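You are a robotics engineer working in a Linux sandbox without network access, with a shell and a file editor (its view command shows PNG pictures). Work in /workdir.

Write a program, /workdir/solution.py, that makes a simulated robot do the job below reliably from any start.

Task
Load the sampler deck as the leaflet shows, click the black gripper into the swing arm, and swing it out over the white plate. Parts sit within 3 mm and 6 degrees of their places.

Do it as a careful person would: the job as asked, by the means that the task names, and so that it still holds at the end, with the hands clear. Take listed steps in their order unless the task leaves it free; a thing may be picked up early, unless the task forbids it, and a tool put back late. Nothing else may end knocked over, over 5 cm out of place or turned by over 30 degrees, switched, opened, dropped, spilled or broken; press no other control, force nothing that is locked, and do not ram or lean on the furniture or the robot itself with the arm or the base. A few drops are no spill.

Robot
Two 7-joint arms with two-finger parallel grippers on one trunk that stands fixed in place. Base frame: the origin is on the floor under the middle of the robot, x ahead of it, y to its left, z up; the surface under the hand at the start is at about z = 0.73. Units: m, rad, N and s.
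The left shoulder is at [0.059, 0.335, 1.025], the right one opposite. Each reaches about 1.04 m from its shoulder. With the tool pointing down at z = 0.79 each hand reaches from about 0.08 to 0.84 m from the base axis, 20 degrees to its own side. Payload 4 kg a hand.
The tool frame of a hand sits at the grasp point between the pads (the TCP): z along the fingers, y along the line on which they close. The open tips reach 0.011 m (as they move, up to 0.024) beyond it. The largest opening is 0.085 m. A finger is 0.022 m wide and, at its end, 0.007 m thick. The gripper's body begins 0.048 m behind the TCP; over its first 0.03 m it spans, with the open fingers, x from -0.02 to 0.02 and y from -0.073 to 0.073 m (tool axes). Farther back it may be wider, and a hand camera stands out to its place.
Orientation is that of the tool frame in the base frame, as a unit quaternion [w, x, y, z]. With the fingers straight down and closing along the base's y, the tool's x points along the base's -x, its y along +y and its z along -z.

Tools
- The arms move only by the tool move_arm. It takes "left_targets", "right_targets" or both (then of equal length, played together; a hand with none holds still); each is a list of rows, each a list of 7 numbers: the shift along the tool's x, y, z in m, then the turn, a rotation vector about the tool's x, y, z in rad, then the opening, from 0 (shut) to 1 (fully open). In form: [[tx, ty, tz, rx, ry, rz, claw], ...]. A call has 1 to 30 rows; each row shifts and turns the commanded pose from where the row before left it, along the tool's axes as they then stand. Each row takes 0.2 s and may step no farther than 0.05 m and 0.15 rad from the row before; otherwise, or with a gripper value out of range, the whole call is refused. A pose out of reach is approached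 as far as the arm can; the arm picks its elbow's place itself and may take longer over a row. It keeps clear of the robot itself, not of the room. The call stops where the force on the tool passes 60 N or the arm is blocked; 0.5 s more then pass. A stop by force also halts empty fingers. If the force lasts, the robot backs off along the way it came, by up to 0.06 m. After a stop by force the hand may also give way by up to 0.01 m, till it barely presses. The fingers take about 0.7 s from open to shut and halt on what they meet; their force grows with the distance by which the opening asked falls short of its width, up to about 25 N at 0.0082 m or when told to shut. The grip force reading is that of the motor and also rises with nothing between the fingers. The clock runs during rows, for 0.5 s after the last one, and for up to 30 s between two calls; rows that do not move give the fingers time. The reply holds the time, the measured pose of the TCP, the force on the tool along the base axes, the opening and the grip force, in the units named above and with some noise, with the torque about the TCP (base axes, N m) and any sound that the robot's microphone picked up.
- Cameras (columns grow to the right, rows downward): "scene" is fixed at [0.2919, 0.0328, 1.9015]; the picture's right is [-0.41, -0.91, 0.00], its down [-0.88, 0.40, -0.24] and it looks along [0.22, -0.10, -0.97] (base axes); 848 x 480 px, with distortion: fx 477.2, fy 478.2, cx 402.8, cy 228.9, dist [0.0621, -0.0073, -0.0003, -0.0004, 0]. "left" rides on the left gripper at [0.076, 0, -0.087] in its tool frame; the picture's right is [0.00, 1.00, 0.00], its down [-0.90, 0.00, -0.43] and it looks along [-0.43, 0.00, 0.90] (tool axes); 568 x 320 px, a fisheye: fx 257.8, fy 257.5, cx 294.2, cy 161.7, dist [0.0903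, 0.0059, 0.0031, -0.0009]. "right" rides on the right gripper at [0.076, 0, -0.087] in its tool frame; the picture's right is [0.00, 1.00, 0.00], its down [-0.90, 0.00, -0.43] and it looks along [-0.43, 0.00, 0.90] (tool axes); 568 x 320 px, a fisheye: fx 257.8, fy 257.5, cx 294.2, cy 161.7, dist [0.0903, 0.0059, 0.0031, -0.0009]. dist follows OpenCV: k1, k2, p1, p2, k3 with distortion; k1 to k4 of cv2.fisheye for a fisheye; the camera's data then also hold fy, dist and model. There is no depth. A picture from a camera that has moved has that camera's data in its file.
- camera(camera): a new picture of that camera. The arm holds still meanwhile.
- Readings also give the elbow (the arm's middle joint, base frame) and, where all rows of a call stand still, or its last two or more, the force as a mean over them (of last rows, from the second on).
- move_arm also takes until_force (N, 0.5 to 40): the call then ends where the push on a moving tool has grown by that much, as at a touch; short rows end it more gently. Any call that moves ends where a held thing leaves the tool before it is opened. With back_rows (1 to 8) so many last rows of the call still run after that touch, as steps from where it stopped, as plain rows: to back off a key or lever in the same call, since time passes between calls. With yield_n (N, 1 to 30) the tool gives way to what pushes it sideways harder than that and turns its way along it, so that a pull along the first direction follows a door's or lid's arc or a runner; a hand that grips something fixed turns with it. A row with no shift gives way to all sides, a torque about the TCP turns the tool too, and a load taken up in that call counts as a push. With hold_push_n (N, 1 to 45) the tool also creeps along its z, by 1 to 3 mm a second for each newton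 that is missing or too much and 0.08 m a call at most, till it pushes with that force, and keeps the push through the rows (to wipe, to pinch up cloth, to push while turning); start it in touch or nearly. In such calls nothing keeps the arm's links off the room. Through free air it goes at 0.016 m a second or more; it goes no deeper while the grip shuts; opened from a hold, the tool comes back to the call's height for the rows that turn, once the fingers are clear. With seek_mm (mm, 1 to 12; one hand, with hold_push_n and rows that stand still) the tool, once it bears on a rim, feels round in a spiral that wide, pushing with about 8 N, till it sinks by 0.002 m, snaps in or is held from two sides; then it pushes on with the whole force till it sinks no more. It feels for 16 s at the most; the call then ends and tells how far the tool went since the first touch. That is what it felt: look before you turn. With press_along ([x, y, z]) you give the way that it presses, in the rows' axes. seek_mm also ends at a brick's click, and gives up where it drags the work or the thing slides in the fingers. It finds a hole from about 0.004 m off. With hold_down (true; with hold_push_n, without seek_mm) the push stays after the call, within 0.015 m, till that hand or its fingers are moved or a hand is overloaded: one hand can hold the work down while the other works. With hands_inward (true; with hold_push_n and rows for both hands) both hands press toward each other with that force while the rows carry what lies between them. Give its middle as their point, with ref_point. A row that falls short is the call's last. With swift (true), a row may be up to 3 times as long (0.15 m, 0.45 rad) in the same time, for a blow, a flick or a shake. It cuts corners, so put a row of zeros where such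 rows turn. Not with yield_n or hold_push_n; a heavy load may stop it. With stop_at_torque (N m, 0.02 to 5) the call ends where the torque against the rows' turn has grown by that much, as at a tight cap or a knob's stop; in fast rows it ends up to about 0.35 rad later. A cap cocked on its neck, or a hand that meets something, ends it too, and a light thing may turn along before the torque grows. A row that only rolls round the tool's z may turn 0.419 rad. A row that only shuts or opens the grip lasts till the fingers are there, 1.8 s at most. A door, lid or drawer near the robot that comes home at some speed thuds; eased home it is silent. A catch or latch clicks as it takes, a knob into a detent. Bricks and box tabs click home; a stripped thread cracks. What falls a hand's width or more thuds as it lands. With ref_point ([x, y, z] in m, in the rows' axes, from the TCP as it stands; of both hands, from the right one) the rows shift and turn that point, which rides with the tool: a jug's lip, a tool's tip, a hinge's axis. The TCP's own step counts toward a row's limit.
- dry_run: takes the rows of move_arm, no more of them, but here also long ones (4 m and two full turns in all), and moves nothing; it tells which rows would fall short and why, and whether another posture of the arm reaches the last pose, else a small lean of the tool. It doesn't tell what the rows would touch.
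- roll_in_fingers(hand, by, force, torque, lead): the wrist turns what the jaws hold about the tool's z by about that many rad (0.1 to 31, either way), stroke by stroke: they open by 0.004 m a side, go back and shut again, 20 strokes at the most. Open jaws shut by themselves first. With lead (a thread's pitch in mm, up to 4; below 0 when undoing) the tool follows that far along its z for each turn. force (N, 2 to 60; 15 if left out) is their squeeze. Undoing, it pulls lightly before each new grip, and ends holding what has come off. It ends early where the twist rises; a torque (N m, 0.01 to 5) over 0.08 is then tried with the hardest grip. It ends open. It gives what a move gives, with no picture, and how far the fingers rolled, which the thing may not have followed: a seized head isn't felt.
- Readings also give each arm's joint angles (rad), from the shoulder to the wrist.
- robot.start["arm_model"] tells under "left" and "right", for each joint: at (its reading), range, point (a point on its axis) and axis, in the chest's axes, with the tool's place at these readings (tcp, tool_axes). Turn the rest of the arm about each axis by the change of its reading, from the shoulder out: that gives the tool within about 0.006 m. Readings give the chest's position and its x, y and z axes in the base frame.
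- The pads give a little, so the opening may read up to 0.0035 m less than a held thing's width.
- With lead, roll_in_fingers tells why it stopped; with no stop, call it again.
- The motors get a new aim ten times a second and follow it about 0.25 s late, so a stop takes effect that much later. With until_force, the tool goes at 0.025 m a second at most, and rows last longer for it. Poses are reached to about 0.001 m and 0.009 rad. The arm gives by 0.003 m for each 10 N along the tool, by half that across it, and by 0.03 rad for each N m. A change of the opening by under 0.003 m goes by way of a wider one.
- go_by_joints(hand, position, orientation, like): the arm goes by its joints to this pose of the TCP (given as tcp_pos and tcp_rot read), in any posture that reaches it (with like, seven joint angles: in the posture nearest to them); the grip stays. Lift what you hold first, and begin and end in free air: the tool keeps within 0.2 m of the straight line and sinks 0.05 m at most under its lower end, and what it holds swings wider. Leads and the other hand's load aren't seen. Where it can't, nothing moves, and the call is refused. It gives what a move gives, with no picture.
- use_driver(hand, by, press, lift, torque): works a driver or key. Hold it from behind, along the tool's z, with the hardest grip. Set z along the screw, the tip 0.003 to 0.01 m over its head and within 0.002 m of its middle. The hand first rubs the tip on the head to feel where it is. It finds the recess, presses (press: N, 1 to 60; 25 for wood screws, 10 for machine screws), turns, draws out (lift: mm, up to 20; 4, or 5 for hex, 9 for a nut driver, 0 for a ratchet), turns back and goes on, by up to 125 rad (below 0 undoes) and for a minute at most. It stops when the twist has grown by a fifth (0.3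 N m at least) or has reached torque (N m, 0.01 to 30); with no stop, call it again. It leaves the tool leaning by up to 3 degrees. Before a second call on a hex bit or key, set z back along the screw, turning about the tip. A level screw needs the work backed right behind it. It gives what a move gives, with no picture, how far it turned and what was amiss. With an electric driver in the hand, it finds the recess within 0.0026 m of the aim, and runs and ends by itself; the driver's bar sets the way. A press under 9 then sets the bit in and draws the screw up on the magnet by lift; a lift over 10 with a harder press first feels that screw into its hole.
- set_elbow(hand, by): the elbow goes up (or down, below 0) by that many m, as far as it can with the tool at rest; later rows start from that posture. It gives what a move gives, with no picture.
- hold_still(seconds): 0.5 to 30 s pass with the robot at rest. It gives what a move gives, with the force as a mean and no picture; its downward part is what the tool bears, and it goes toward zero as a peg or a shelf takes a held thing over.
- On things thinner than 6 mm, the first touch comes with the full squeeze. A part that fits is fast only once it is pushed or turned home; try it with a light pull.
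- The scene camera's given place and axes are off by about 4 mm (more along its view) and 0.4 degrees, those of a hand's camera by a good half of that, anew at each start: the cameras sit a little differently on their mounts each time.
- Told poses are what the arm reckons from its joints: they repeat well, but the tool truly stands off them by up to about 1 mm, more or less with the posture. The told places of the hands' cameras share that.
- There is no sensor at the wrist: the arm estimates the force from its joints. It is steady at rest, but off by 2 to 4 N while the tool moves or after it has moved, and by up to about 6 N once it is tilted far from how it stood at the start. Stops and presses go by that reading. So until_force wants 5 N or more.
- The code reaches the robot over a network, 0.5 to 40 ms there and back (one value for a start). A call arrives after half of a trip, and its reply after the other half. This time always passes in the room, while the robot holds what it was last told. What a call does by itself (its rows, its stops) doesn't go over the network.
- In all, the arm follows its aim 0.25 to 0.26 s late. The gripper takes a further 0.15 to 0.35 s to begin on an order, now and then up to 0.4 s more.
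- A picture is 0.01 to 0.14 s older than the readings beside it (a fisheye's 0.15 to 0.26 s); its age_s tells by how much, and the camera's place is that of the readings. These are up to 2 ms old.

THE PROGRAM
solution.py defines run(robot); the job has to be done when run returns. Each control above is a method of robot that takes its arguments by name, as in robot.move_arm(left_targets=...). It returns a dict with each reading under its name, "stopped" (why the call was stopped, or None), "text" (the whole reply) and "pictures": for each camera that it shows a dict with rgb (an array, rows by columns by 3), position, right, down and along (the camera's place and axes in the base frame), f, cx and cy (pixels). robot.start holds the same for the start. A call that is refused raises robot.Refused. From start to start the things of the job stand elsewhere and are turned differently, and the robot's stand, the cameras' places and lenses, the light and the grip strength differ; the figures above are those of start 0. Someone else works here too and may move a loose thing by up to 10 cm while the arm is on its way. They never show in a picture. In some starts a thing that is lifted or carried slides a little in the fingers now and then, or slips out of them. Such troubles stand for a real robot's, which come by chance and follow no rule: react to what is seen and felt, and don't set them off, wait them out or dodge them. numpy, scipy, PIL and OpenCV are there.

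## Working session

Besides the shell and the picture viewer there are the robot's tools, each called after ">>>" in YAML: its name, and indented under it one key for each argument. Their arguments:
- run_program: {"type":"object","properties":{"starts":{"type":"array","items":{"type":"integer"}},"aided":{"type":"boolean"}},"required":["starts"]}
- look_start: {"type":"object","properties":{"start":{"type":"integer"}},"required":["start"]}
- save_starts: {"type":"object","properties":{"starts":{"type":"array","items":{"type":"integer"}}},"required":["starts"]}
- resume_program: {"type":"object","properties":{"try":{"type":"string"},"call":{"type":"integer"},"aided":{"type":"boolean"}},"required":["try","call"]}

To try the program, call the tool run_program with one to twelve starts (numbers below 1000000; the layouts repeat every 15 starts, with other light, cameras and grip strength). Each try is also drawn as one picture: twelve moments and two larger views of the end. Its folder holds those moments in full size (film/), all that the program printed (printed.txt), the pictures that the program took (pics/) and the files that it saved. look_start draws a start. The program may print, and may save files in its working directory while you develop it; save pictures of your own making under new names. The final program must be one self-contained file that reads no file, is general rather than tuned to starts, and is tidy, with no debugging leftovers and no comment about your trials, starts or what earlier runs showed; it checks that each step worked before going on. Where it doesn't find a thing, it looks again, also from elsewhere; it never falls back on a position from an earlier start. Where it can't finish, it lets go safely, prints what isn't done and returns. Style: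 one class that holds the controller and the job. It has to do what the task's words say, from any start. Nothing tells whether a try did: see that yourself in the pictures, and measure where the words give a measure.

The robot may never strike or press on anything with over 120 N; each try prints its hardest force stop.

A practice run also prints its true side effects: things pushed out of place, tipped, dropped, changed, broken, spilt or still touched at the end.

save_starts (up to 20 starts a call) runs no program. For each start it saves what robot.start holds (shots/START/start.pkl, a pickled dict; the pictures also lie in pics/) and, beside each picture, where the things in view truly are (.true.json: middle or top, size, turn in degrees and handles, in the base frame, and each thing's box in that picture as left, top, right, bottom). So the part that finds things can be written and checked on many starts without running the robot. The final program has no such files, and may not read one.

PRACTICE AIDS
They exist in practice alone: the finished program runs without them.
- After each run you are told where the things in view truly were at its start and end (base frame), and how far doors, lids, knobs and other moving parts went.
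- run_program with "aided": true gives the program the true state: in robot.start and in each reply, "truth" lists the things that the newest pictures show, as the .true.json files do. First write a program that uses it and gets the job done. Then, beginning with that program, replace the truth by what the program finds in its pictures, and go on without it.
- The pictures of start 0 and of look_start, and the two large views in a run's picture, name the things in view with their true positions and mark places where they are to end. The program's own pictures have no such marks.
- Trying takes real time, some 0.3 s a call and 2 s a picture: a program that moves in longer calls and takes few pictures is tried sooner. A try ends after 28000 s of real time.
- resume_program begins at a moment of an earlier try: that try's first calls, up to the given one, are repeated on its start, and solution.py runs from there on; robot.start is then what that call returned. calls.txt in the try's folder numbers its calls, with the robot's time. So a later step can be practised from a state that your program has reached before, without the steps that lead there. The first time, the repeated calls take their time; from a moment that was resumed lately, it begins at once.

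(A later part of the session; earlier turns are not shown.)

View /workdir/v/a.png

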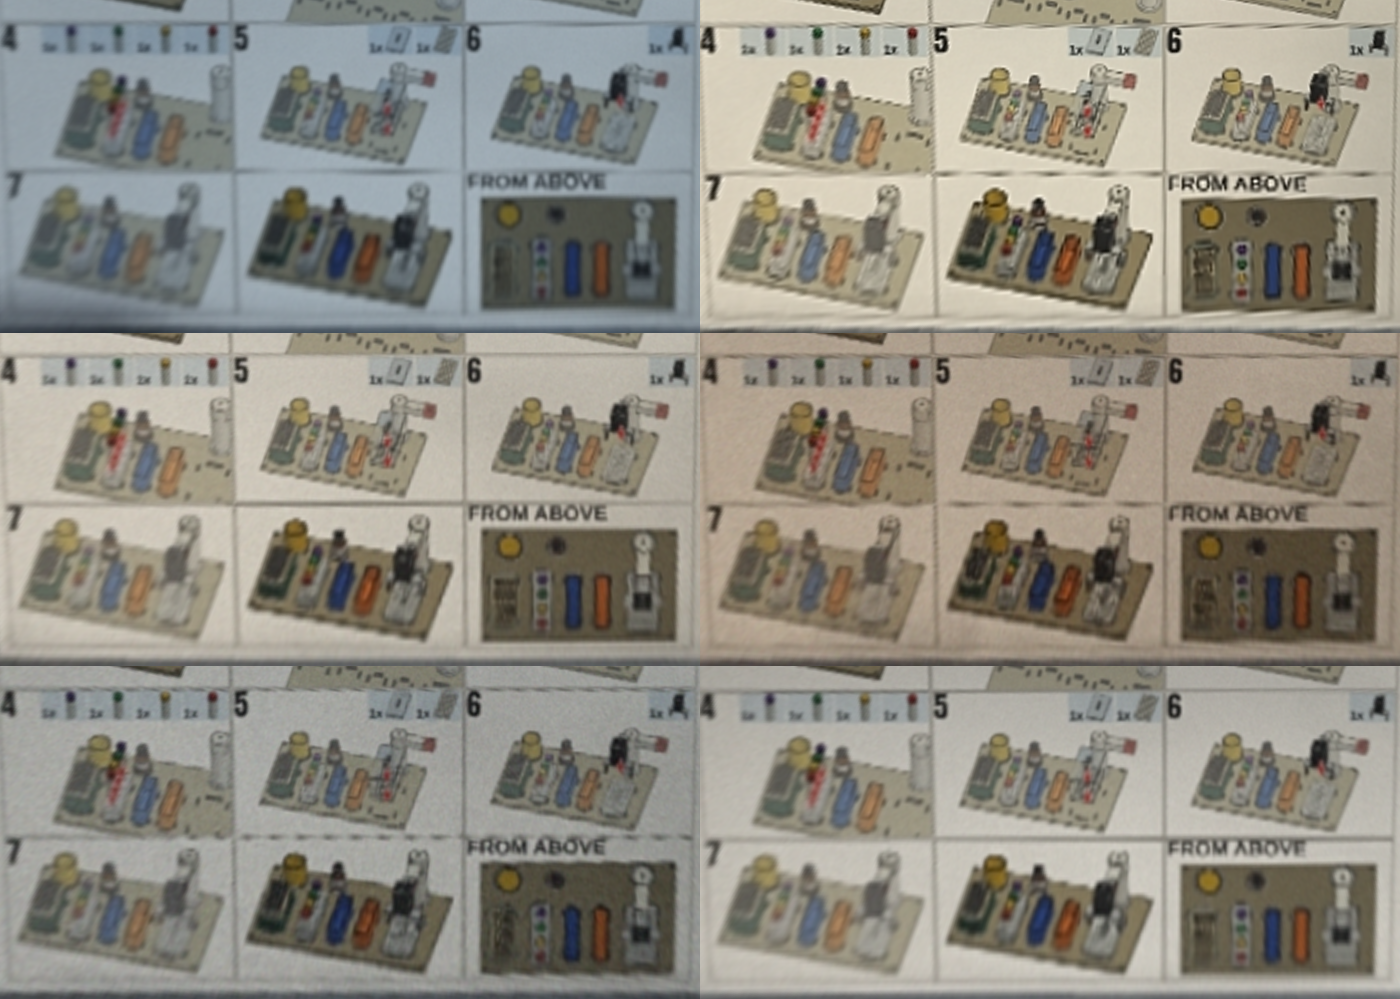

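>>> run_program:
  starts: [49,11,61,62,63,64,65,66,67,68,69,70]
  aided: true

```text
start 49: the program ran to its end; ended at 523 s after 271 calls; force stops 0; side effects: none; picture: runs/029_start49/film.png
truly, at the start (base frame, m): tip rack middle [0.595, 0.398, 0.757], turned 5.0 degrees; tube block middle [0.439, 0.052, 0.745], turned 104.0 degrees; blue trough middle [0.762, 0.142, 0.751], turned -171.0 degrees; orange trough middle [0.451, 0.257, 0.751], turned -169.0 degrees; assay plate middle [0.723, -0.374, 0.739], turned -148.0 degrees; plate cover middle [0.672, -0.257, 0.741], turned -85.0 degrees; dye vial middle [0.597, -0.333, 0.761], turned 6.0 degrees; waste cup middle [0.831, -0.305, 0.757], turned 79.0 degrees; red cryo tube middle [0.64, 0.207, 0.762], turned -97.0 degrees; yellow cryo tube middle [0.722, 0.388, 0.762], turned 88.0 degrees; green cryo tube middle [0.669, 0.333, 0.762], turned -142.0 degrees; purple cryo tube middle [0.882, 0.226, 0.762], turned -64.0 degrees; plate gripper middle [0.494, -0.353, 0.782], turned -146.0 degrees; swing arm middle [0.705, -0.15, 0.849], turned to 0.0 degrees (shut 0.0, open 90.0); roller middle [0.545, -0.451, 0.742], turned -90.0 degrees; roller middle [0.545, -0.493, 0.742], turned -90.0 degrees
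truly, at the end (base frame, m): tip rack middle [0.595, 0.125, 0.769], turned 90.0 degrees; tube block middle [0.595, 0.057, 0.757], turned 90.0 degrees; blue trough middle [0.595, 0.0, 0.763], turned -90.0 degrees; orange trough middle [0.595, -0.052, 0.763], turned -90.0 degrees; assay plate middle [0.595, -0.125, 0.751], turned -90.0 degrees; plate cover middle [0.595, -0.124, 0.763], turned -90.0 degrees; dye vial middle [0.696, 0.03, 0.773], turned -8.0 degrees; waste cup middle [0.697, 0.115, 0.77], turned 94.0 degrees; red cryo tube middle [0.555, 0.057, 0.778], turned -97.0 degrees; yellow cryo tube middle [0.582, 0.057, 0.778], turned 87.0 degrees; green cryo tube middle [0.608, 0.057, 0.778], turned -21.0 degrees; purple cryo tube middle [0.636, 0.056, 0.778], turned -123.0 degrees; plate gripper middle [0.61, -0.125, 0.832], turned 0.0 degrees; blue fitting middle [0.411, 0.568, 0.736], turned 0.0 degrees; yellow fitting middle [0.374, 0.58, 0.736], turned 0.0 degrees; green fitting middle [0.448, 0.58, 0.736], turned 0.0 degrees
truly, parts that move: swing arm turns from 0 (shut) to 90 (open) degrees: 0 at the start, 0 to 90 on the way, 90 at the end
The deck is loaded and the gripper is swung out over the plate.

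start 11: the program ran to its end; ended at 484 s after 246 calls; force stops 0; side effects: none; picture: runs/029_start11/film.png
truly, at the start (base frame, m): tip rack middle [0.623, 0.186, 0.757], turned -41.0 degrees; tube block middle [0.491, 0.151, 0.745], turned -87.0 degrees; blue trough middle [0.291, -0.05, 0.751], turned 1.0 degrees; orange trough middle [0.551, 0.321, 0.751], turned -99.0 degrees; assay plate middle [0.393, -0.173, 0.739], turned -6.0 degrees; plate cover middle [0.567, -0.372, 0.741], turned -96.0 degrees; dye vial middle [0.871, -0.454, 0.761], turned -68.0 degrees; waste cup middle [0.746, -0.533, 0.757], turned 160.0 degrees; red cryo tube middle [0.813, 0.17, 0.762], turned 152.0 degrees; yellow cryo tube middle [0.708, -0.101, 0.762], turned -106.0 degrees; green cryo tube middle [0.806, 0.247, 0.762], turned -3.0 degrees; purple cryo tube middle [0.714, -0.051, 0.762], turned -123.0 degrees; plate gripper middle [0.646, -0.461, 0.782], turned -94.0 degrees; swing arm middle [0.655, -0.25, 0.849], turned to 0.0 degrees (shut 0.0, open 90.0)
truly, at the end (base frame, m): tip rack middle [0.545, 0.025, 0.769], turned 90.0 degrees; tube block middle [0.545, -0.044, 0.757], turned -90.0 degrees; blue trough middle [0.545, -0.1, 0.763], turned -90.0 degrees; orange trough middle [0.545, -0.152, 0.763], turned -90.0 degrees; assay plate middle [0.545, -0.225, 0.751], turned -90.0 degrees; plate cover middle [0.545, -0.225, 0.763], turned -90.0 degrees; dye vial middle [0.648, -0.07, 0.773], turned -8.0 degrees; waste cup middle [0.646, 0.014, 0.77], turned -170.0 degrees; red cryo tube middle [0.505, -0.045, 0.778], turned 168.0 degrees; yellow cryo tube middle [0.533, -0.044, 0.778], turned -106.0 degrees; green cryo tube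 middle [0.559, -0.045, 0.778], turned -3.0 degrees; purple cryo tube middle [0.586, -0.045, 0.778], turned -108.0 degrees; plate gripper middle [0.56, -0.225, 0.832], turned 1.0 degrees; green fitting middle [0.398, 0.48, 0.736], turned 0.0 degrees; roller middle [0.495, -0.551, 0.742], turned -90.0 degrees; roller middle [0.495, -0.593, 0.742], turned -90.0 degrees
truly, parts that move: swing arm turns from 0 (shut) to 90 (open) degrees: 0 at the start, 0 to 90 on the way, 90 at the end
The deck is loaded and the gripper is swung out over the plate.

start 61: the program ran to its end; ended at 512 s after 260 calls; force stops 0; side effects: none; picture: runs/029_start61/film.png
truly, at the start (base frame, m): tip rack middle [0.568, 0.345, 0.757], turned -164.0 degrees; tube block middle [0.638, 0.2, 0.745], turned 90.0 degrees; blue trough middle [0.66, 0.336, 0.751], turned -174.0 degrees; orange trough middle [0.391, 0.046, 0.751], turned 6.0 degrees; assay plate middle [0.667, -0.288, 0.739], turned -89.0 degrees; plate cover middle [0.428, -0.356, 0.741], turned 142.0 degrees; dye vial middle [0.445, -0.114, 0.761], turned 0.0 degrees; waste cup middle [0.785, -0.314, 0.757], turned -101.0 degrees; red cryo tube middle [0.732, 0.382, 0.762], turned 159.0 degrees; yellow cryo tube middle [0.829, 0.223, 0.762], turned -14.0 degrees; green cryo tube middle [0.716, -0.073, 0.762], turned 163.0 degrees; purple cryo tube middle [0.716, 0.091, 0.762], turned -14.0 degrees; plate gripper middle [0.349, -0.14, 0.782], turned -140.0 degrees; swing arm middle [0.655, -0.15, 0.849], turned to 0.0 degrees (shut 0.0, open 90.0); deck leaflet middle [0.848, -0.023, 0.863], turned -90.0 degrees; roller middle [0.495, -0.451, 0.742], turned -90.0 degrees
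truly, at the end (base frame, m): tip rack middle [0.545, 0.125, 0.769], turned -90.0 degrees; tube block middle [0.545, 0.056, 0.757], turned 90.0 degrees; blue trough middle [0.545, 0.0, 0.763], turned -90.0 degrees; orange trough middle [0.545, -0.052, 0.763], turned 90.0 degrees; assay plate middle [0.545, -0.125, 0.751], turned -90.0 degrees; plate cover middle [0.546, -0.125, 0.763], turned -90.0 degrees; dye vial middle [0.646, 0.03, 0.773], turned -136.0 degrees; waste cup middle [0.647, 0.114, 0.77], turned -71.0 degrees; red cryo tube middle [0.506, 0.056, 0.778], turned 144.0 degrees; yellow cryo tube middle [0.533, 0.056, 0.778], turned 31.0 degrees; green cryo tube middle [0.559, 0.055, 0.778], turned 162.0 degrees; purple cryo tube middle [0.585, 0.055, 0.778], turned 75.0 degrees; plate gripper middle [0.56, -0.125, 0.832], turned 0.0 degrees; green fitting middle [0.398, 0.58, 0.736], turned 0.0 degrees; blue fitting middle [0.361, 0.568, 0.736], turned 0.0 degrees; roller middle [0.495, -0.535, 0.742], turned -90.0 degrees
truly, parts that move: swing arm turns from 0 (shut) to 90 (open) degrees: 0 at the start, 0 to 90 on the way, 90 at the end
The deck is loaded and the gripper is swung out over the plate.

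start 62: the program ran to its end; ended at 624 s after 320 calls; force stops 0; side effects: none; picture: runs/029_start62/film.png
truly, at the start (base frame, m): tip rack middle [0.372, -0.026, 0.757], turned -58.0 degrees; tube block middle [0.45, 0.284, 0.745], turned -14.0 degrees; blue trough middle [0.624, 0.201, 0.751], turned 94.0 degrees; orange trough middle [0.359, 0.107, 0.751], turned 99.0 degrees; assay plate middle [0.569, -0.402, 0.739], turned -155.0 degrees; plate cover middle [0.717, -0.366, 0.741], turned 117.0 degrees; dye vial middle [0.601, -0.27, 0.761], turned -124.0 degrees; waste cup middle [0.878, -0.356, 0.757], turned -150.0 degrees; red cryo tube middle [0.619, 0.263, 0.762], turned -170.0 degrees; yellow cryo tube middle [0.669, 0.288, 0.762], turned 115.0 degrees; green cryo tube middle [0.797, 0.355, 0.762], turned -89.0 degrees; purple cryo tube middle [0.447, 0.149, 0.762], turned 66.0 degrees; plate gripper middle [0.468, -0.243, 0.782], turned -142.0 degrees; swing arm middle [0.655, -0.2, 0.849], turned to 0.0 degrees (shut 0.0, open 90.0); roller middle [0.495, -0.501, 0.742], turned -90.0 degrees; deck leaflet middle [0.844, -0.068, 0.863], turned -90.0 degrees
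truly, at the end (base frame, m): tip rack middle [0.545, 0.075, 0.769], turned 90.0 degrees; tube block middle [0.545, 0.006, 0.757], turned 90.0 degrees; blue trough middle [0.545, -0.05, 0.763], turned 90.0 degrees; orange trough middle [0.545, -0.102, 0.763], turned 90.0 degrees; assay plate middle [0.545, -0.175, 0.751], turned -90.0 degrees; plate cover middle [0.546, -0.175, 0.763], turned 90.0 degrees; dye vial middle [0.646, -0.02, 0.773], turned -109.0 degrees; waste cup middle [0.647, 0.066, 0.77], turned 164.0 degrees; red cryo tube middle [0.504, 0.006, 0.778], turned -170.0 degrees; yellow cryo tube middle [0.531, 0.006, 0.778], turned 114.0 degrees; green cryo tube middle [0.559, 0.006, 0.778], turned -90.0 degrees; purple cryo tube middle [0.586, 0.006, 0.778], turned 66.0 degrees; plate gripper middle [0.56, -0.175, 0.832], turned 0.0 degrees; green fitting middle [0.398, 0.53, 0.736], turned 0.0 degrees; blue fitting middle [0.361, 0.518, 0.736], turned 0.0 degrees; roller middle [0.495, -0.543, 0.742], turned -90.0 degrees
truly, parts that move: swing arm turns from 0 (shut) to 90 (open) degrees: 0 at the start, 0 to 90 on the way, 90 at the end
The deck is loaded and the gripper is swung out over the plate.

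start 63: the program ran to its end; ended at 595 s after 295 calls; force stops 0; side effects: none; picture: runs/029_start63/film.png
truly, at the start (base frame, m): tip rack middle [0.593, 0.283, 0.757], turned 85.0 degrees; tube block middle [0.65, 0.162, 0.745], turned 85.0 degrees; blue trough middle [0.429, 0.201, 0.751], turned 178.0 degrees; orange trough middle [0.699, 0.284, 0.751], turned -148.0 degrees; assay plate middle [0.632, -0.296, 0.739], turned -106.0 degrees; plate cover middle [0.822, -0.362, 0.741], turned -64.0 degrees; dye vial middle [0.645, -0.416, 0.761], turned -13.0 degrees; waste cup middle [0.836, -0.457, 0.757], turned 95.0 degrees; red cryo tube middle [0.457, 0.34, 0.762], turned 52.0 degrees; yellow cryo tube middle [0.93, 0.173, 0.762], turned -180.0 degrees; green cryo tube middle [0.435, 0.094, 0.762], turned 50.0 degrees; purple cryo tube middle [0.51, 0.319, 0.762], turned 100.0 degrees; plate gripper middle [0.428, -0.053, 0.782], turned -101.0 degrees; swing arm middle [0.705, -0.2, 0.849], turned to 0.0 degrees (shut 0.0, open 90.0); green fitting middle [0.448, 0.53, 0.736], turned 0.0 degrees; blue fitting middle [0.411, 0.518, 0.736], turned 0.0 degrees
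truly, at the end (base frame, m): tip rack middle [0.595, 0.075, 0.769], turned 90.0 degrees; tube block middle [0.595, 0.006, 0.757], turned 90.0 degrees; blue trough middle [0.595, -0.05, 0.763], turned 90.0 degrees; orange trough middle [0.595, -0.102, 0.763], turned 90.0 degrees; assay plate middle [0.595, -0.175, 0.751], turned -90.0 degrees; plate cover middle [0.595, -0.176, 0.763], turned -90.0 degrees; dye vial middle [0.697, -0.02, 0.773], turned 2.0 degrees; waste cup middle [0.696, 0.066, 0.769], turned 151.0 degrees; red cryo tube middle [0.554, 0.006, 0.778], turned 168.0 degrees; yellow cryo tube middle [0.582, 0.006, 0.778], turned 106.0 degrees; green cryo tube middle [0.608, 0.006, 0.778], turned 110.0 degrees; purple cryo tube middle [0.636, 0.007, 0.778], turned 40.0 degrees; plate gripper middle [0.747, -0.693, 0.762], turned 69.0 degrees; blue fitting middle [0.411, 0.518, 0.736], turned 0.0 degrees; yellow fitting middle [0.374, 0.53, 0.736], turned 0.0 degrees; green fitting middle [0.448, 0.53, 0.736], turned 0.0 degrees
truly, parts that move: swing arm turns from 0 (shut) to 90 (open) degrees: 0 at the start, 0 to 0 on the way, -0 at the end
Stopped: the black gripper was lost. Not done: black gripper, swinging the arm out.

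start 64: the program ran to its end; ended at 513 s after 281 calls; force stops 0; side effects: none; picture: runs/029_start64/film.png
truly, at the start (base frame, m): tip rack middle [0.595, 0.398, 0.757], turned 5.0 degrees; tube block middle [0.439, 0.052, 0.745], turned 104.0 degrees; blue trough middle [0.762, 0.142, 0.751], turned -171.0 degrees; orange trough middle [0.451, 0.257, 0.751], turned -169.0 degrees; assay plate middle [0.723, -0.375, 0.739], turned -148.0 degrees; plate cover middle [0.672, -0.258, 0.741], turned -85.0 degrees; dye vial middle [0.597, -0.333, 0.761], turned 6.0 degrees; waste cup middle [0.831, -0.305, 0.757], turned 79.0 degrees; red cryo tube middle [0.64, 0.207, 0.762], turned -97.0 degrees; yellow cryo tube middle [0.722, 0.388, 0.762], turned 88.0 degrees; green cryo tube middle [0.669, 0.333, 0.762], turned -142.0 degrees; purple cryo tube middle [0.882, 0.225, 0.762], turned -64.0 degrees; plate gripper middle [0.493, -0.353, 0.782], turned -146.0 degrees; swing arm middle [0.705, -0.15, 0.849], turned to 0.0 degrees (shut 0.0, open 90.0); cryo tube stand middle [0.79, 0.275, 0.742], turned -90.0 degrees; blue fitting middle [0.411, 0.568, 0.736], turned 0.0 degrees
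truly, at the end (base frame, m): tip rack middle [0.595, 0.125, 0.769], turned 90.0 degrees; tube block middle [0.595, 0.056, 0.757], turned -90.0 degrees; blue trough middle [0.595, 0.0, 0.763], turned -90.0 degrees; orange trough middle [0.595, -0.052, 0.763], turned -90.0 degrees; assay plate middle [0.595, -0.125, 0.751], turned -90.0 degrees; plate cover middle [0.595, -0.126, 0.763], turned -90.0 degrees; dye vial middle [0.696, 0.03, 0.773], turned -8.0 degrees; waste cup middle [0.696, 0.115, 0.77], turned 95.0 degrees; red cryo tube middle [0.556, 0.056, 0.778], turned -96.0 degrees; yellow cryo tube middle [0.582, 0.056, 0.778], turned 88.0 degrees; green cryo tube middle [0.609, 0.056, 0.778], turned -142.0 degrees; purple cryo tube middle [0.636, 0.056, 0.778], turned -139.0 degrees; plate gripper middle [0.61, -0.125, 0.832], turned 1.0 degrees; blue fitting middle [0.411, 0.568, 0.736], turned 0.0 degrees; green fitting middle [0.448, 0.58, 0.736], turned 0.0 degrees; yellow fitting middle [0.374, 0.58, 0.736], turned 0.0 degrees
truly, parts that move: swing arm turns from 0 (shut) to 90 (open) degrees: 0 at the start, 0 to 90 on the way, 90 at the end
The deck is loaded and the gripper is swung out over the plate.

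start 65: the program ran to its end; ended at 522 s after 261 calls; force stops 0; side effects: none; picture: runs/029_start65/film.png
truly, at the start (base frame, m): tip rack middle [0.329, 0.205, 0.757], turned -30.0 degrees; tube block middle [0.557, 0.386, 0.745], turned 80.0 degrees; blue trough middle [0.646, 0.537, 0.751], turned -68.0 degrees; orange trough middle [0.669, 0.384, 0.751], turned -32.0 degrees; assay plate middle [0.85, -0.166, 0.739], turned 113.0 degrees; plate cover middle [0.55, -0.148, 0.741], turned -70.0 degrees; dye vial middle [0.799, -0.273, 0.761], turned 116.0 degrees; waste cup middle [0.674, -0.073, 0.757], turned -152.0 degrees; red cryo tube middle [0.796, 0.443, 0.762], turned 164.0 degrees; yellow cryo tube middle [0.714, 0.248, 0.762], turned -15.0 degrees; green cryo tube middle [0.722, 0.082, 0.762], turned 169.0 degrees; purple cryo tube middle [0.791, 0.574, 0.762], turned -152.0 degrees; plate gripper middle [0.346, 0.085, 0.782], turned 137.0 degrees; swing arm middle [0.655, 0.0, 0.849], turned to 0.0 degrees (shut 0.0, open 90.0); roller middle [0.495, -0.301, 0.742], turned -90.0 degrees
truly, at the end (base frame, m): tip rack middle [0.545, 0.275, 0.769], turned 90.0 degrees; tube block middle [0.545, 0.206, 0.757], turned 90.0 degrees; blue trough middle [0.545, 0.15, 0.763], turned -90.0 degrees; orange trough middle [0.545, 0.098, 0.763], turned 90.0 degrees; assay plate middle [0.545, 0.025, 0.751], turned 90.0 degrees; plate cover middle [0.546, 0.024, 0.763], turned 90.0 degrees; dye vial middle [0.647, 0.18, 0.773], turned -169.0 degrees; waste cup middle [0.647, 0.265, 0.77], turned 148.0 degrees; red cryo tube middle [0.505, 0.206, 0.778], turned 149.0 degrees; yellow cryo tube middle [0.532, 0.206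, 0.778], turned -15.0 degrees; green cryo tube middle [0.558, 0.207, 0.778], turned 169.0 degrees; purple cryo tube middle [0.586, 0.206, 0.778], turned 74.0 degrees; plate gripper middle [0.56, 0.025, 0.832], turned 0.0 degrees; rotor disc middle [0.525, -0.66, 0.739], turned -90.0 degrees; green fitting middle [0.398, 0.73, 0.736], turned 0.0 degrees; roller middle [0.495, -0.385, 0.742], turned -90.0 degrees
truly, parts that move: swing arm turns from 0 (shut) to 90 (open) degrees: 0 at the start, 0 to 90 on the way, 90 at the end
The deck is loaded and the gripper is swung out over the plate.

start 66: the program ran to its end; ended at 457 s after 239 calls; force stops 0; side effects: none; picture: runs/029_start66/film.png
truly, at the start (base frame, m): tip rack middle [0.403, 0.0, 0.757], turned 79.0 degrees; tube block middle [0.41, 0.23, 0.745], turned 6.0 degrees; blue trough middle [0.434, 0.093, 0.751], turned 121.0 degrees; orange trough middle [0.633, 0.258, 0.751], turned -83.0 degrees; assay plate middle [0.651, -0.386, 0.739], turned -109.0 degrees; plate cover middle [0.652, -0.237, 0.741], turned -85.0 degrees; dye vial middle [0.653, -0.309, 0.761], turned 12.0 degrees; waste cup middle [0.804, -0.403, 0.757], turned 176.0 degrees; red cryo tube middle [0.721, 0.342, 0.762], turned -141.0 degrees; yellow cryo tube middle [0.532, 0.275, 0.762], turned -15.0 degrees; green cryo tube middle [0.867, 0.154, 0.762], turned 20.0 degrees; purple cryo tube middle [0.666, 0.175, 0.762], turned 116.0 degrees; plate gripper middle [0.403, -0.19, 0.782], turned 55.0 degrees; swing arm middle [0.705, -0.15, 0.849], turned to 0.0 degrees (shut 0.0, open 90.0); roller middle [0.545, -0.451, 0.742], turned -90.0 degrees; roller middle [0.545, -0.493, 0.742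], turned -90.0 degrees
truly, at the end (base frame, m): tip rack middle [0.595, 0.125, 0.769], turned 90.0 degrees; tube block middle [0.595, 0.056, 0.757], turned 90.0 degrees; blue trough middle [0.595, 0.0, 0.763], turned -90.0 degrees; orange trough middle [0.595, -0.052, 0.763], turned -90.0 degrees; assay plate middle [0.595, -0.125, 0.751], turned -90.0 degrees; plate cover middle [0.594, -0.125, 0.763], turned -90.0 degrees; dye vial middle [0.697, 0.031, 0.773], turned 132.0 degrees; waste cup middle [0.697, 0.115, 0.77], turned -124.0 degrees; red cryo tube middle [0.555, 0.056, 0.778], turned -20.0 degrees; yellow cryo tube middle [0.582, 0.056, 0.778], turned -16.0 degrees; green cryo tube middle [0.61, 0.056, 0.778], turned 35.0 degrees; purple cryo tube middle [0.636, 0.056, 0.778], turned 116.0 degrees; plate gripper middle [0.61, -0.125, 0.832], turned 0.0 degrees; blue fitting middle [0.411, 0.568, 0.736], turned 0.0 degrees; yellow fitting middle [0.374, 0.58, 0.736], turned 0.0 degrees; green fitting middle [0.448, 0.58, 0.736], turned 0.0 degrees
truly, parts that move: swing arm turns from 0 (shut) to 90 (open) degrees: 0 at the start, 0 to 90 on the way, 90 at the end
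The deck is loaded and the gripper is swung out over the plate.

start 67: the program ran to its end; ended at 542 s after 271 calls; force stops 0; side effects: none; picture: runs/029_start67/film.png
truly, at the start (base frame, m): tip rack middle [0.455, 0.331, 0.757], turned -176.0 degrees; tube block middle [0.432, 0.156, 0.745], turned -11.0 degrees; blue trough middle [0.606, 0.302, 0.751], turned -99.0 degrees; orange trough middle [0.621, 0.399, 0.751], turned 117.0 degrees; assay plate middle [0.35, -0.29, 0.739], turned -45.0 degrees; plate cover middle [0.631, -0.243, 0.741], turned -85.0 degrees; dye vial middle [0.682, -0.407, 0.761], turned -31.0 degrees; waste cup middle [0.603, -0.401, 0.757], turned 96.0 degrees; red cryo tube middle [0.714, 0.127, 0.762], turned -174.0 degrees; yellow cryo tube middle [0.65, 0.214, 0.762], turned -110.0 degrees; green cryo tube middle [0.504, 0.215, 0.762], turned -125.0 degrees; purple cryo tube middle [0.605, 0.225, 0.762], turned 42.0 degrees; plate gripper middle [0.775, -0.324, 0.782], turned -151.0 degrees; swing arm middle [0.655, -0.15, 0.849], turned to 0.0 degrees (shut 0.0, open 90.0); roller middle [0.495, -0.451, 0.742], turned -90.0 degrees
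truly, at the end (base frame, m): tip rack middle [0.545, 0.125, 0.769], turned -90.0 degrees; tube block middle [0.545, 0.056, 0.757], turned -90.0 degrees; blue trough middle [0.545, 0.0, 0.763], turned -90.0 degrees; orange trough middle [0.545, -0.052, 0.763], turned 90.0 degrees; assay plate middle [0.545, -0.124, 0.751], turned 90.0 degrees; plate cover middle [0.545, -0.124, 0.763], turned -90.0 degrees; dye vial middle [0.647, 0.031, 0.773], turned 102.0 degrees; waste cup middle [0.647, 0.116, 0.77], turned -163.0 degrees; red cryo tube middle [0.505, 0.057, 0.778], turned -174.0 degrees; yellow cryo tube middle [0.532, 0.056, 0.778], turned -110.0 degrees; green cryo tube middle [0.559, 0.057, 0.778], turned -110.0 degrees; purple cryo tube middle [0.585, 0.056, 0.778], turned -64.0 degrees; plate gripper middle [0.56, -0.125, 0.832], turned 0.0 degrees; green fitting middle [0.398, 0.58, 0.736], turned 0.0 degrees; blue fitting middle [0.361, 0.568, 0.736], turned 0.0 degrees; roller middle [0.495, -0.535, 0.742], turned -90.0 degrees
truly, parts that move: swing arm turns from 0 (shut) to 90 (open) degrees: 0 at the start, 0 to 90 on the way, 90 at the end
The deck is loaded and the gripper is swung out over the plate.

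start 68: the program ran to its end; ended at 480 s after 249 calls; force stops 0; side effects: none; picture: runs/029_start68/film.png
truly, at the start (base frame, m): tip rack middle [0.723, 0.379, 0.757], turned -101.0 degrees; tube block middle [0.459, 0.171, 0.745], turned -7.0 degrees; blue trough middle [0.392, 0.007, 0.751], turned -113.0 degrees; orange trough middle [0.533, 0.298, 0.751], turned 147.0 degrees; assay plate middle [0.548, -0.398, 0.739], turned -119.0 degrees; plate cover middle [0.619, -0.292, 0.741], turned -79.0 degrees; dye vial middle [0.699, -0.377, 0.761], turned 149.0 degrees; waste cup middle [0.871, -0.341, 0.757], turned 152.0 degrees; red cryo tube middle [0.318, 0.217, 0.762], turned -137.0 degrees; yellow cryo tube middle [0.714, -0.081, 0.762], turned -178.0 degrees; green cryo tube middle [0.882, 0.231, 0.762], turned 98.0 degrees; purple cryo tube middle [0.651, 0.152, 0.762], turned 7.0 degrees; plate gripper middle [0.391, -0.169, 0.782], turned 36.0 degrees; swing arm middle [0.655, -0.2, 0.849], turned to 0.0 degrees (shut 0.0, open 90.0); cryo tube stand middle [0.74, 0.225, 0.742], turned -90.0 degrees; green fitting middle [0.398, 0.53, 0.736], turned 0.0 degrees
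truly, at the end (base frame, m): tip rack middle [0.545, 0.075, 0.769], turned -90.0 degrees; tube block middle [0.545, 0.006, 0.757], turned 90.0 degrees; blue trough middle [0.545, -0.05, 0.763], turned -90.0 degrees; orange trough middle [0.545, -0.102, 0.763], turned -90.0 degrees; assay plate middle [0.545, -0.175, 0.751], turned -90.0 degrees; plate cover middle [0.545, -0.176, 0.763], turned -90.0 degrees; dye vial middle [0.647, -0.019, 0.773], turned -167.0 degrees; waste cup middle [0.647, 0.065, 0.77], turned 138.0 degrees; red cryo tube middle [0.504, 0.006, 0.778], turned -2.0 degrees; yellow cryo tube middle [0.532, 0.006, 0.778], turned 166.0 degrees; green cryo tube middle [0.559, 0.005, 0.778], turned 97.0 degrees; purple cryo tube middle [0.586, 0.006, 0.778], turned 22.0 degrees; plate gripper middle [0.56, -0.175, 0.832], turned 0.0 degrees; green fitting middle [0.398, 0.53, 0.736], turned 0.0 degrees; roller middle [0.495, -0.543, 0.742], turned -90.0 degrees; roller middle [0.495, -0.585, 0.742], turned -90.0 degrees
truly, parts that move: swing arm turns from 0 (shut) to 90 (open) degrees: 0 at the start, 0 to 90 on the way, 90 at the end
The deck is loaded and the gripper is swung out over the plate.

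start 69: the program ran to its end; ended at 639 s after 311 calls; force stops 0; side effects: none; picture: runs/029_start69/film.png
truly, at the start (base frame, m): tip rack middle [0.369, 0.121, 0.757], turned -71.0 degrees; tube block middle [0.616, 0.372, 0.745], turned 177.0 degrees; blue trough middle [0.448, 0.298, 0.751], turned 19.0 degrees; orange trough middle [0.786, 0.457, 0.751], turned 138.0 degrees; assay plate middle [0.583, -0.295, 0.739], turned -74.0 degrees; plate cover middle [0.647, -0.199, 0.741], turned -85.0 degrees; dye vial middle [0.366, -0.298, 0.761], turned 27.0 degrees; waste cup middle [0.824, -0.259, 0.757], turned -82.0 degrees; red cryo tube middle [0.696, 0.14, 0.762], turned 127.0 degrees; yellow cryo tube middle [0.528, 0.28, 0.762], turned 143.0 degrees; green cryo tube middle [0.859, 0.285, 0.762], turned 169.0 degrees; purple cryo tube middle [0.634, 0.233, 0.762], turned 41.0 degrees; plate gripper middle [0.38, -0.123, 0.782], turned -73.0 degrees; swing arm middle [0.655, -0.1, 0.849], turned to 0.0 degrees (shut 0.0, open 90.0); cryo tube stand middle [0.74, 0.325, 0.742], turned -90.0 degrees; green fitting middle [0.398, 0.63, 0.736], turned 0.0 degrees
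truly, at the end (base frame, m): tip rack middle [0.545, 0.175, 0.769], turned 90.0 degrees; tube block middle [0.545, 0.106, 0.757], turned -90.0 degrees; blue trough middle [0.545, 0.05, 0.763], turned 90.0 degrees; orange trough middle [0.545, -0.002, 0.763], turned 90.0 degrees; assay plate middle [0.545, -0.075, 0.751], turned 90.0 degrees; plate cover middle [0.546, -0.075, 0.763], turned -90.0 degrees; dye vial middle [0.646, 0.08, 0.773], turned -48.0 degrees; waste cup middle [0.647, 0.165, 0.77], turned -112.0 degrees; red cryo tube middle [0.504, 0.106, 0.778], turned 157.0 degrees; yellow cryo tube middle [0.531, 0.106, 0.778], turned -112.0 degrees; green cryo tube middle [0.559, 0.106, 0.778], turned -176.0 degrees; purple cryo tube middle [0.586, 0.106, 0.778], turned 71.0 degrees; plate gripper middle [0.56, -0.075, 0.832], turned 0.0 degrees; green fitting middle [0.398, 0.63, 0.736], turned 0.0 degrees; blue fitting middle [0.361, 0.618, 0.736], turned 0.0 degrees; roller middle [0.495, -0.485, 0.742], turned -90.0 degrees
truly, parts that move: swing arm turns from 0 (shut) to 90 (open) degrees: 0 at the start, 0 to 90 on the way, 90 at the end
The deck is loaded and the gripper is swung out over the plate.

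start 70: the program ran to its end; ended at 448 s after 235 calls; force stops 0; side effects: none; picture: runs/029_start70/film.png
truly, at the start (base frame, m): tip rack middle [0.5, 0.181, 0.757], turned 40.0 degrees; tube block middle [0.407, -0.03, 0.745], turned -2.0 degrees; blue trough middle [0.752, 0.263, 0.751], turned 89.0 degrees; orange trough middle [0.603, 0.103, 0.751], turned -178.0 degrees; assay plate middle [0.752, -0.493, 0.739], turned -105.0 degrees; plate cover middle [0.901, -0.474, 0.741], turned 10.0 degrees; dye vial middle [0.521, -0.49, 0.761], turned -151.0 degrees; waste cup middle [0.689, -0.39, 0.757], turned -14.0 degrees; red cryo tube middle [0.479, -0.062, 0.762], turned -52.0 degrees; yellow cryo tube middle [0.965, 0.161, 0.762], turned -171.0 degrees; green cryo tube middle [0.717, 0.204, 0.762], turned -75.0 degrees; purple cryo tube middle [0.759, 0.154, 0.762], turned 122.0 degrees; plate gripper middle [0.47, -0.143, 0.782], turned 105.0 degrees; blue fitting middle [0.461, 0.418, 0.736], turned 0.0 degrees; white fitting middle [0.387, 0.418, 0.736], turned 0.0 degrees; yellow fitting middle [0.424, 0.43, 0.736], turned 0.0 degrees
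truly, at the end (base frame, m): tip rack middle [0.645, -0.025, 0.769], turned 90.0 degrees; tube block middle [0.645, -0.094, 0.757], turned 90.0 degrees; blue trough middle [0.645, -0.149, 0.763], turned 90.0 degrees; orange trough middle [0.645, -0.202, 0.763], turned 90.0 degrees; assay plate middle [0.645, -0.275, 0.751], turned -90.0 degrees; plate cover middle [0.645, -0.275, 0.763], turned 90.0 degrees; dye vial middle [0.747, -0.12, 0.773], turned -31.0 degrees; waste cup middle [0.747, -0.035, 0.77], turned 46.0 degrees; red cryo tube middle [0.604, -0.094, 0.778], turned 23.0 degrees; yellow cryo tube middle [0.632, -0.093, 0.778], turned -155.0 degrees; green cryo tube middle [0.659, -0.094, 0.778], turned -1.0 degrees; purple cryo tube middle [0.686, -0.093, 0.778], turned 62.0 degrees; plate gripper middle [0.66, -0.275, 0.832], turned 0.0 degrees; roller middle [0.595, -0.601, 0.742], turned -90.0 degrees; roller middle [0.595, -0.643, 0.742], turned -90.0 degrees; roller middle [0.595, -0.685, 0.742], turned -90.0 degrees
truly, parts that move: swing arm turns from 0 (shut) to 90 (open) degrees: 0 at the start, 0 to 90 on the way, 90 at the end
The deck is loaded and the gripper is swung out over the plate.
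```

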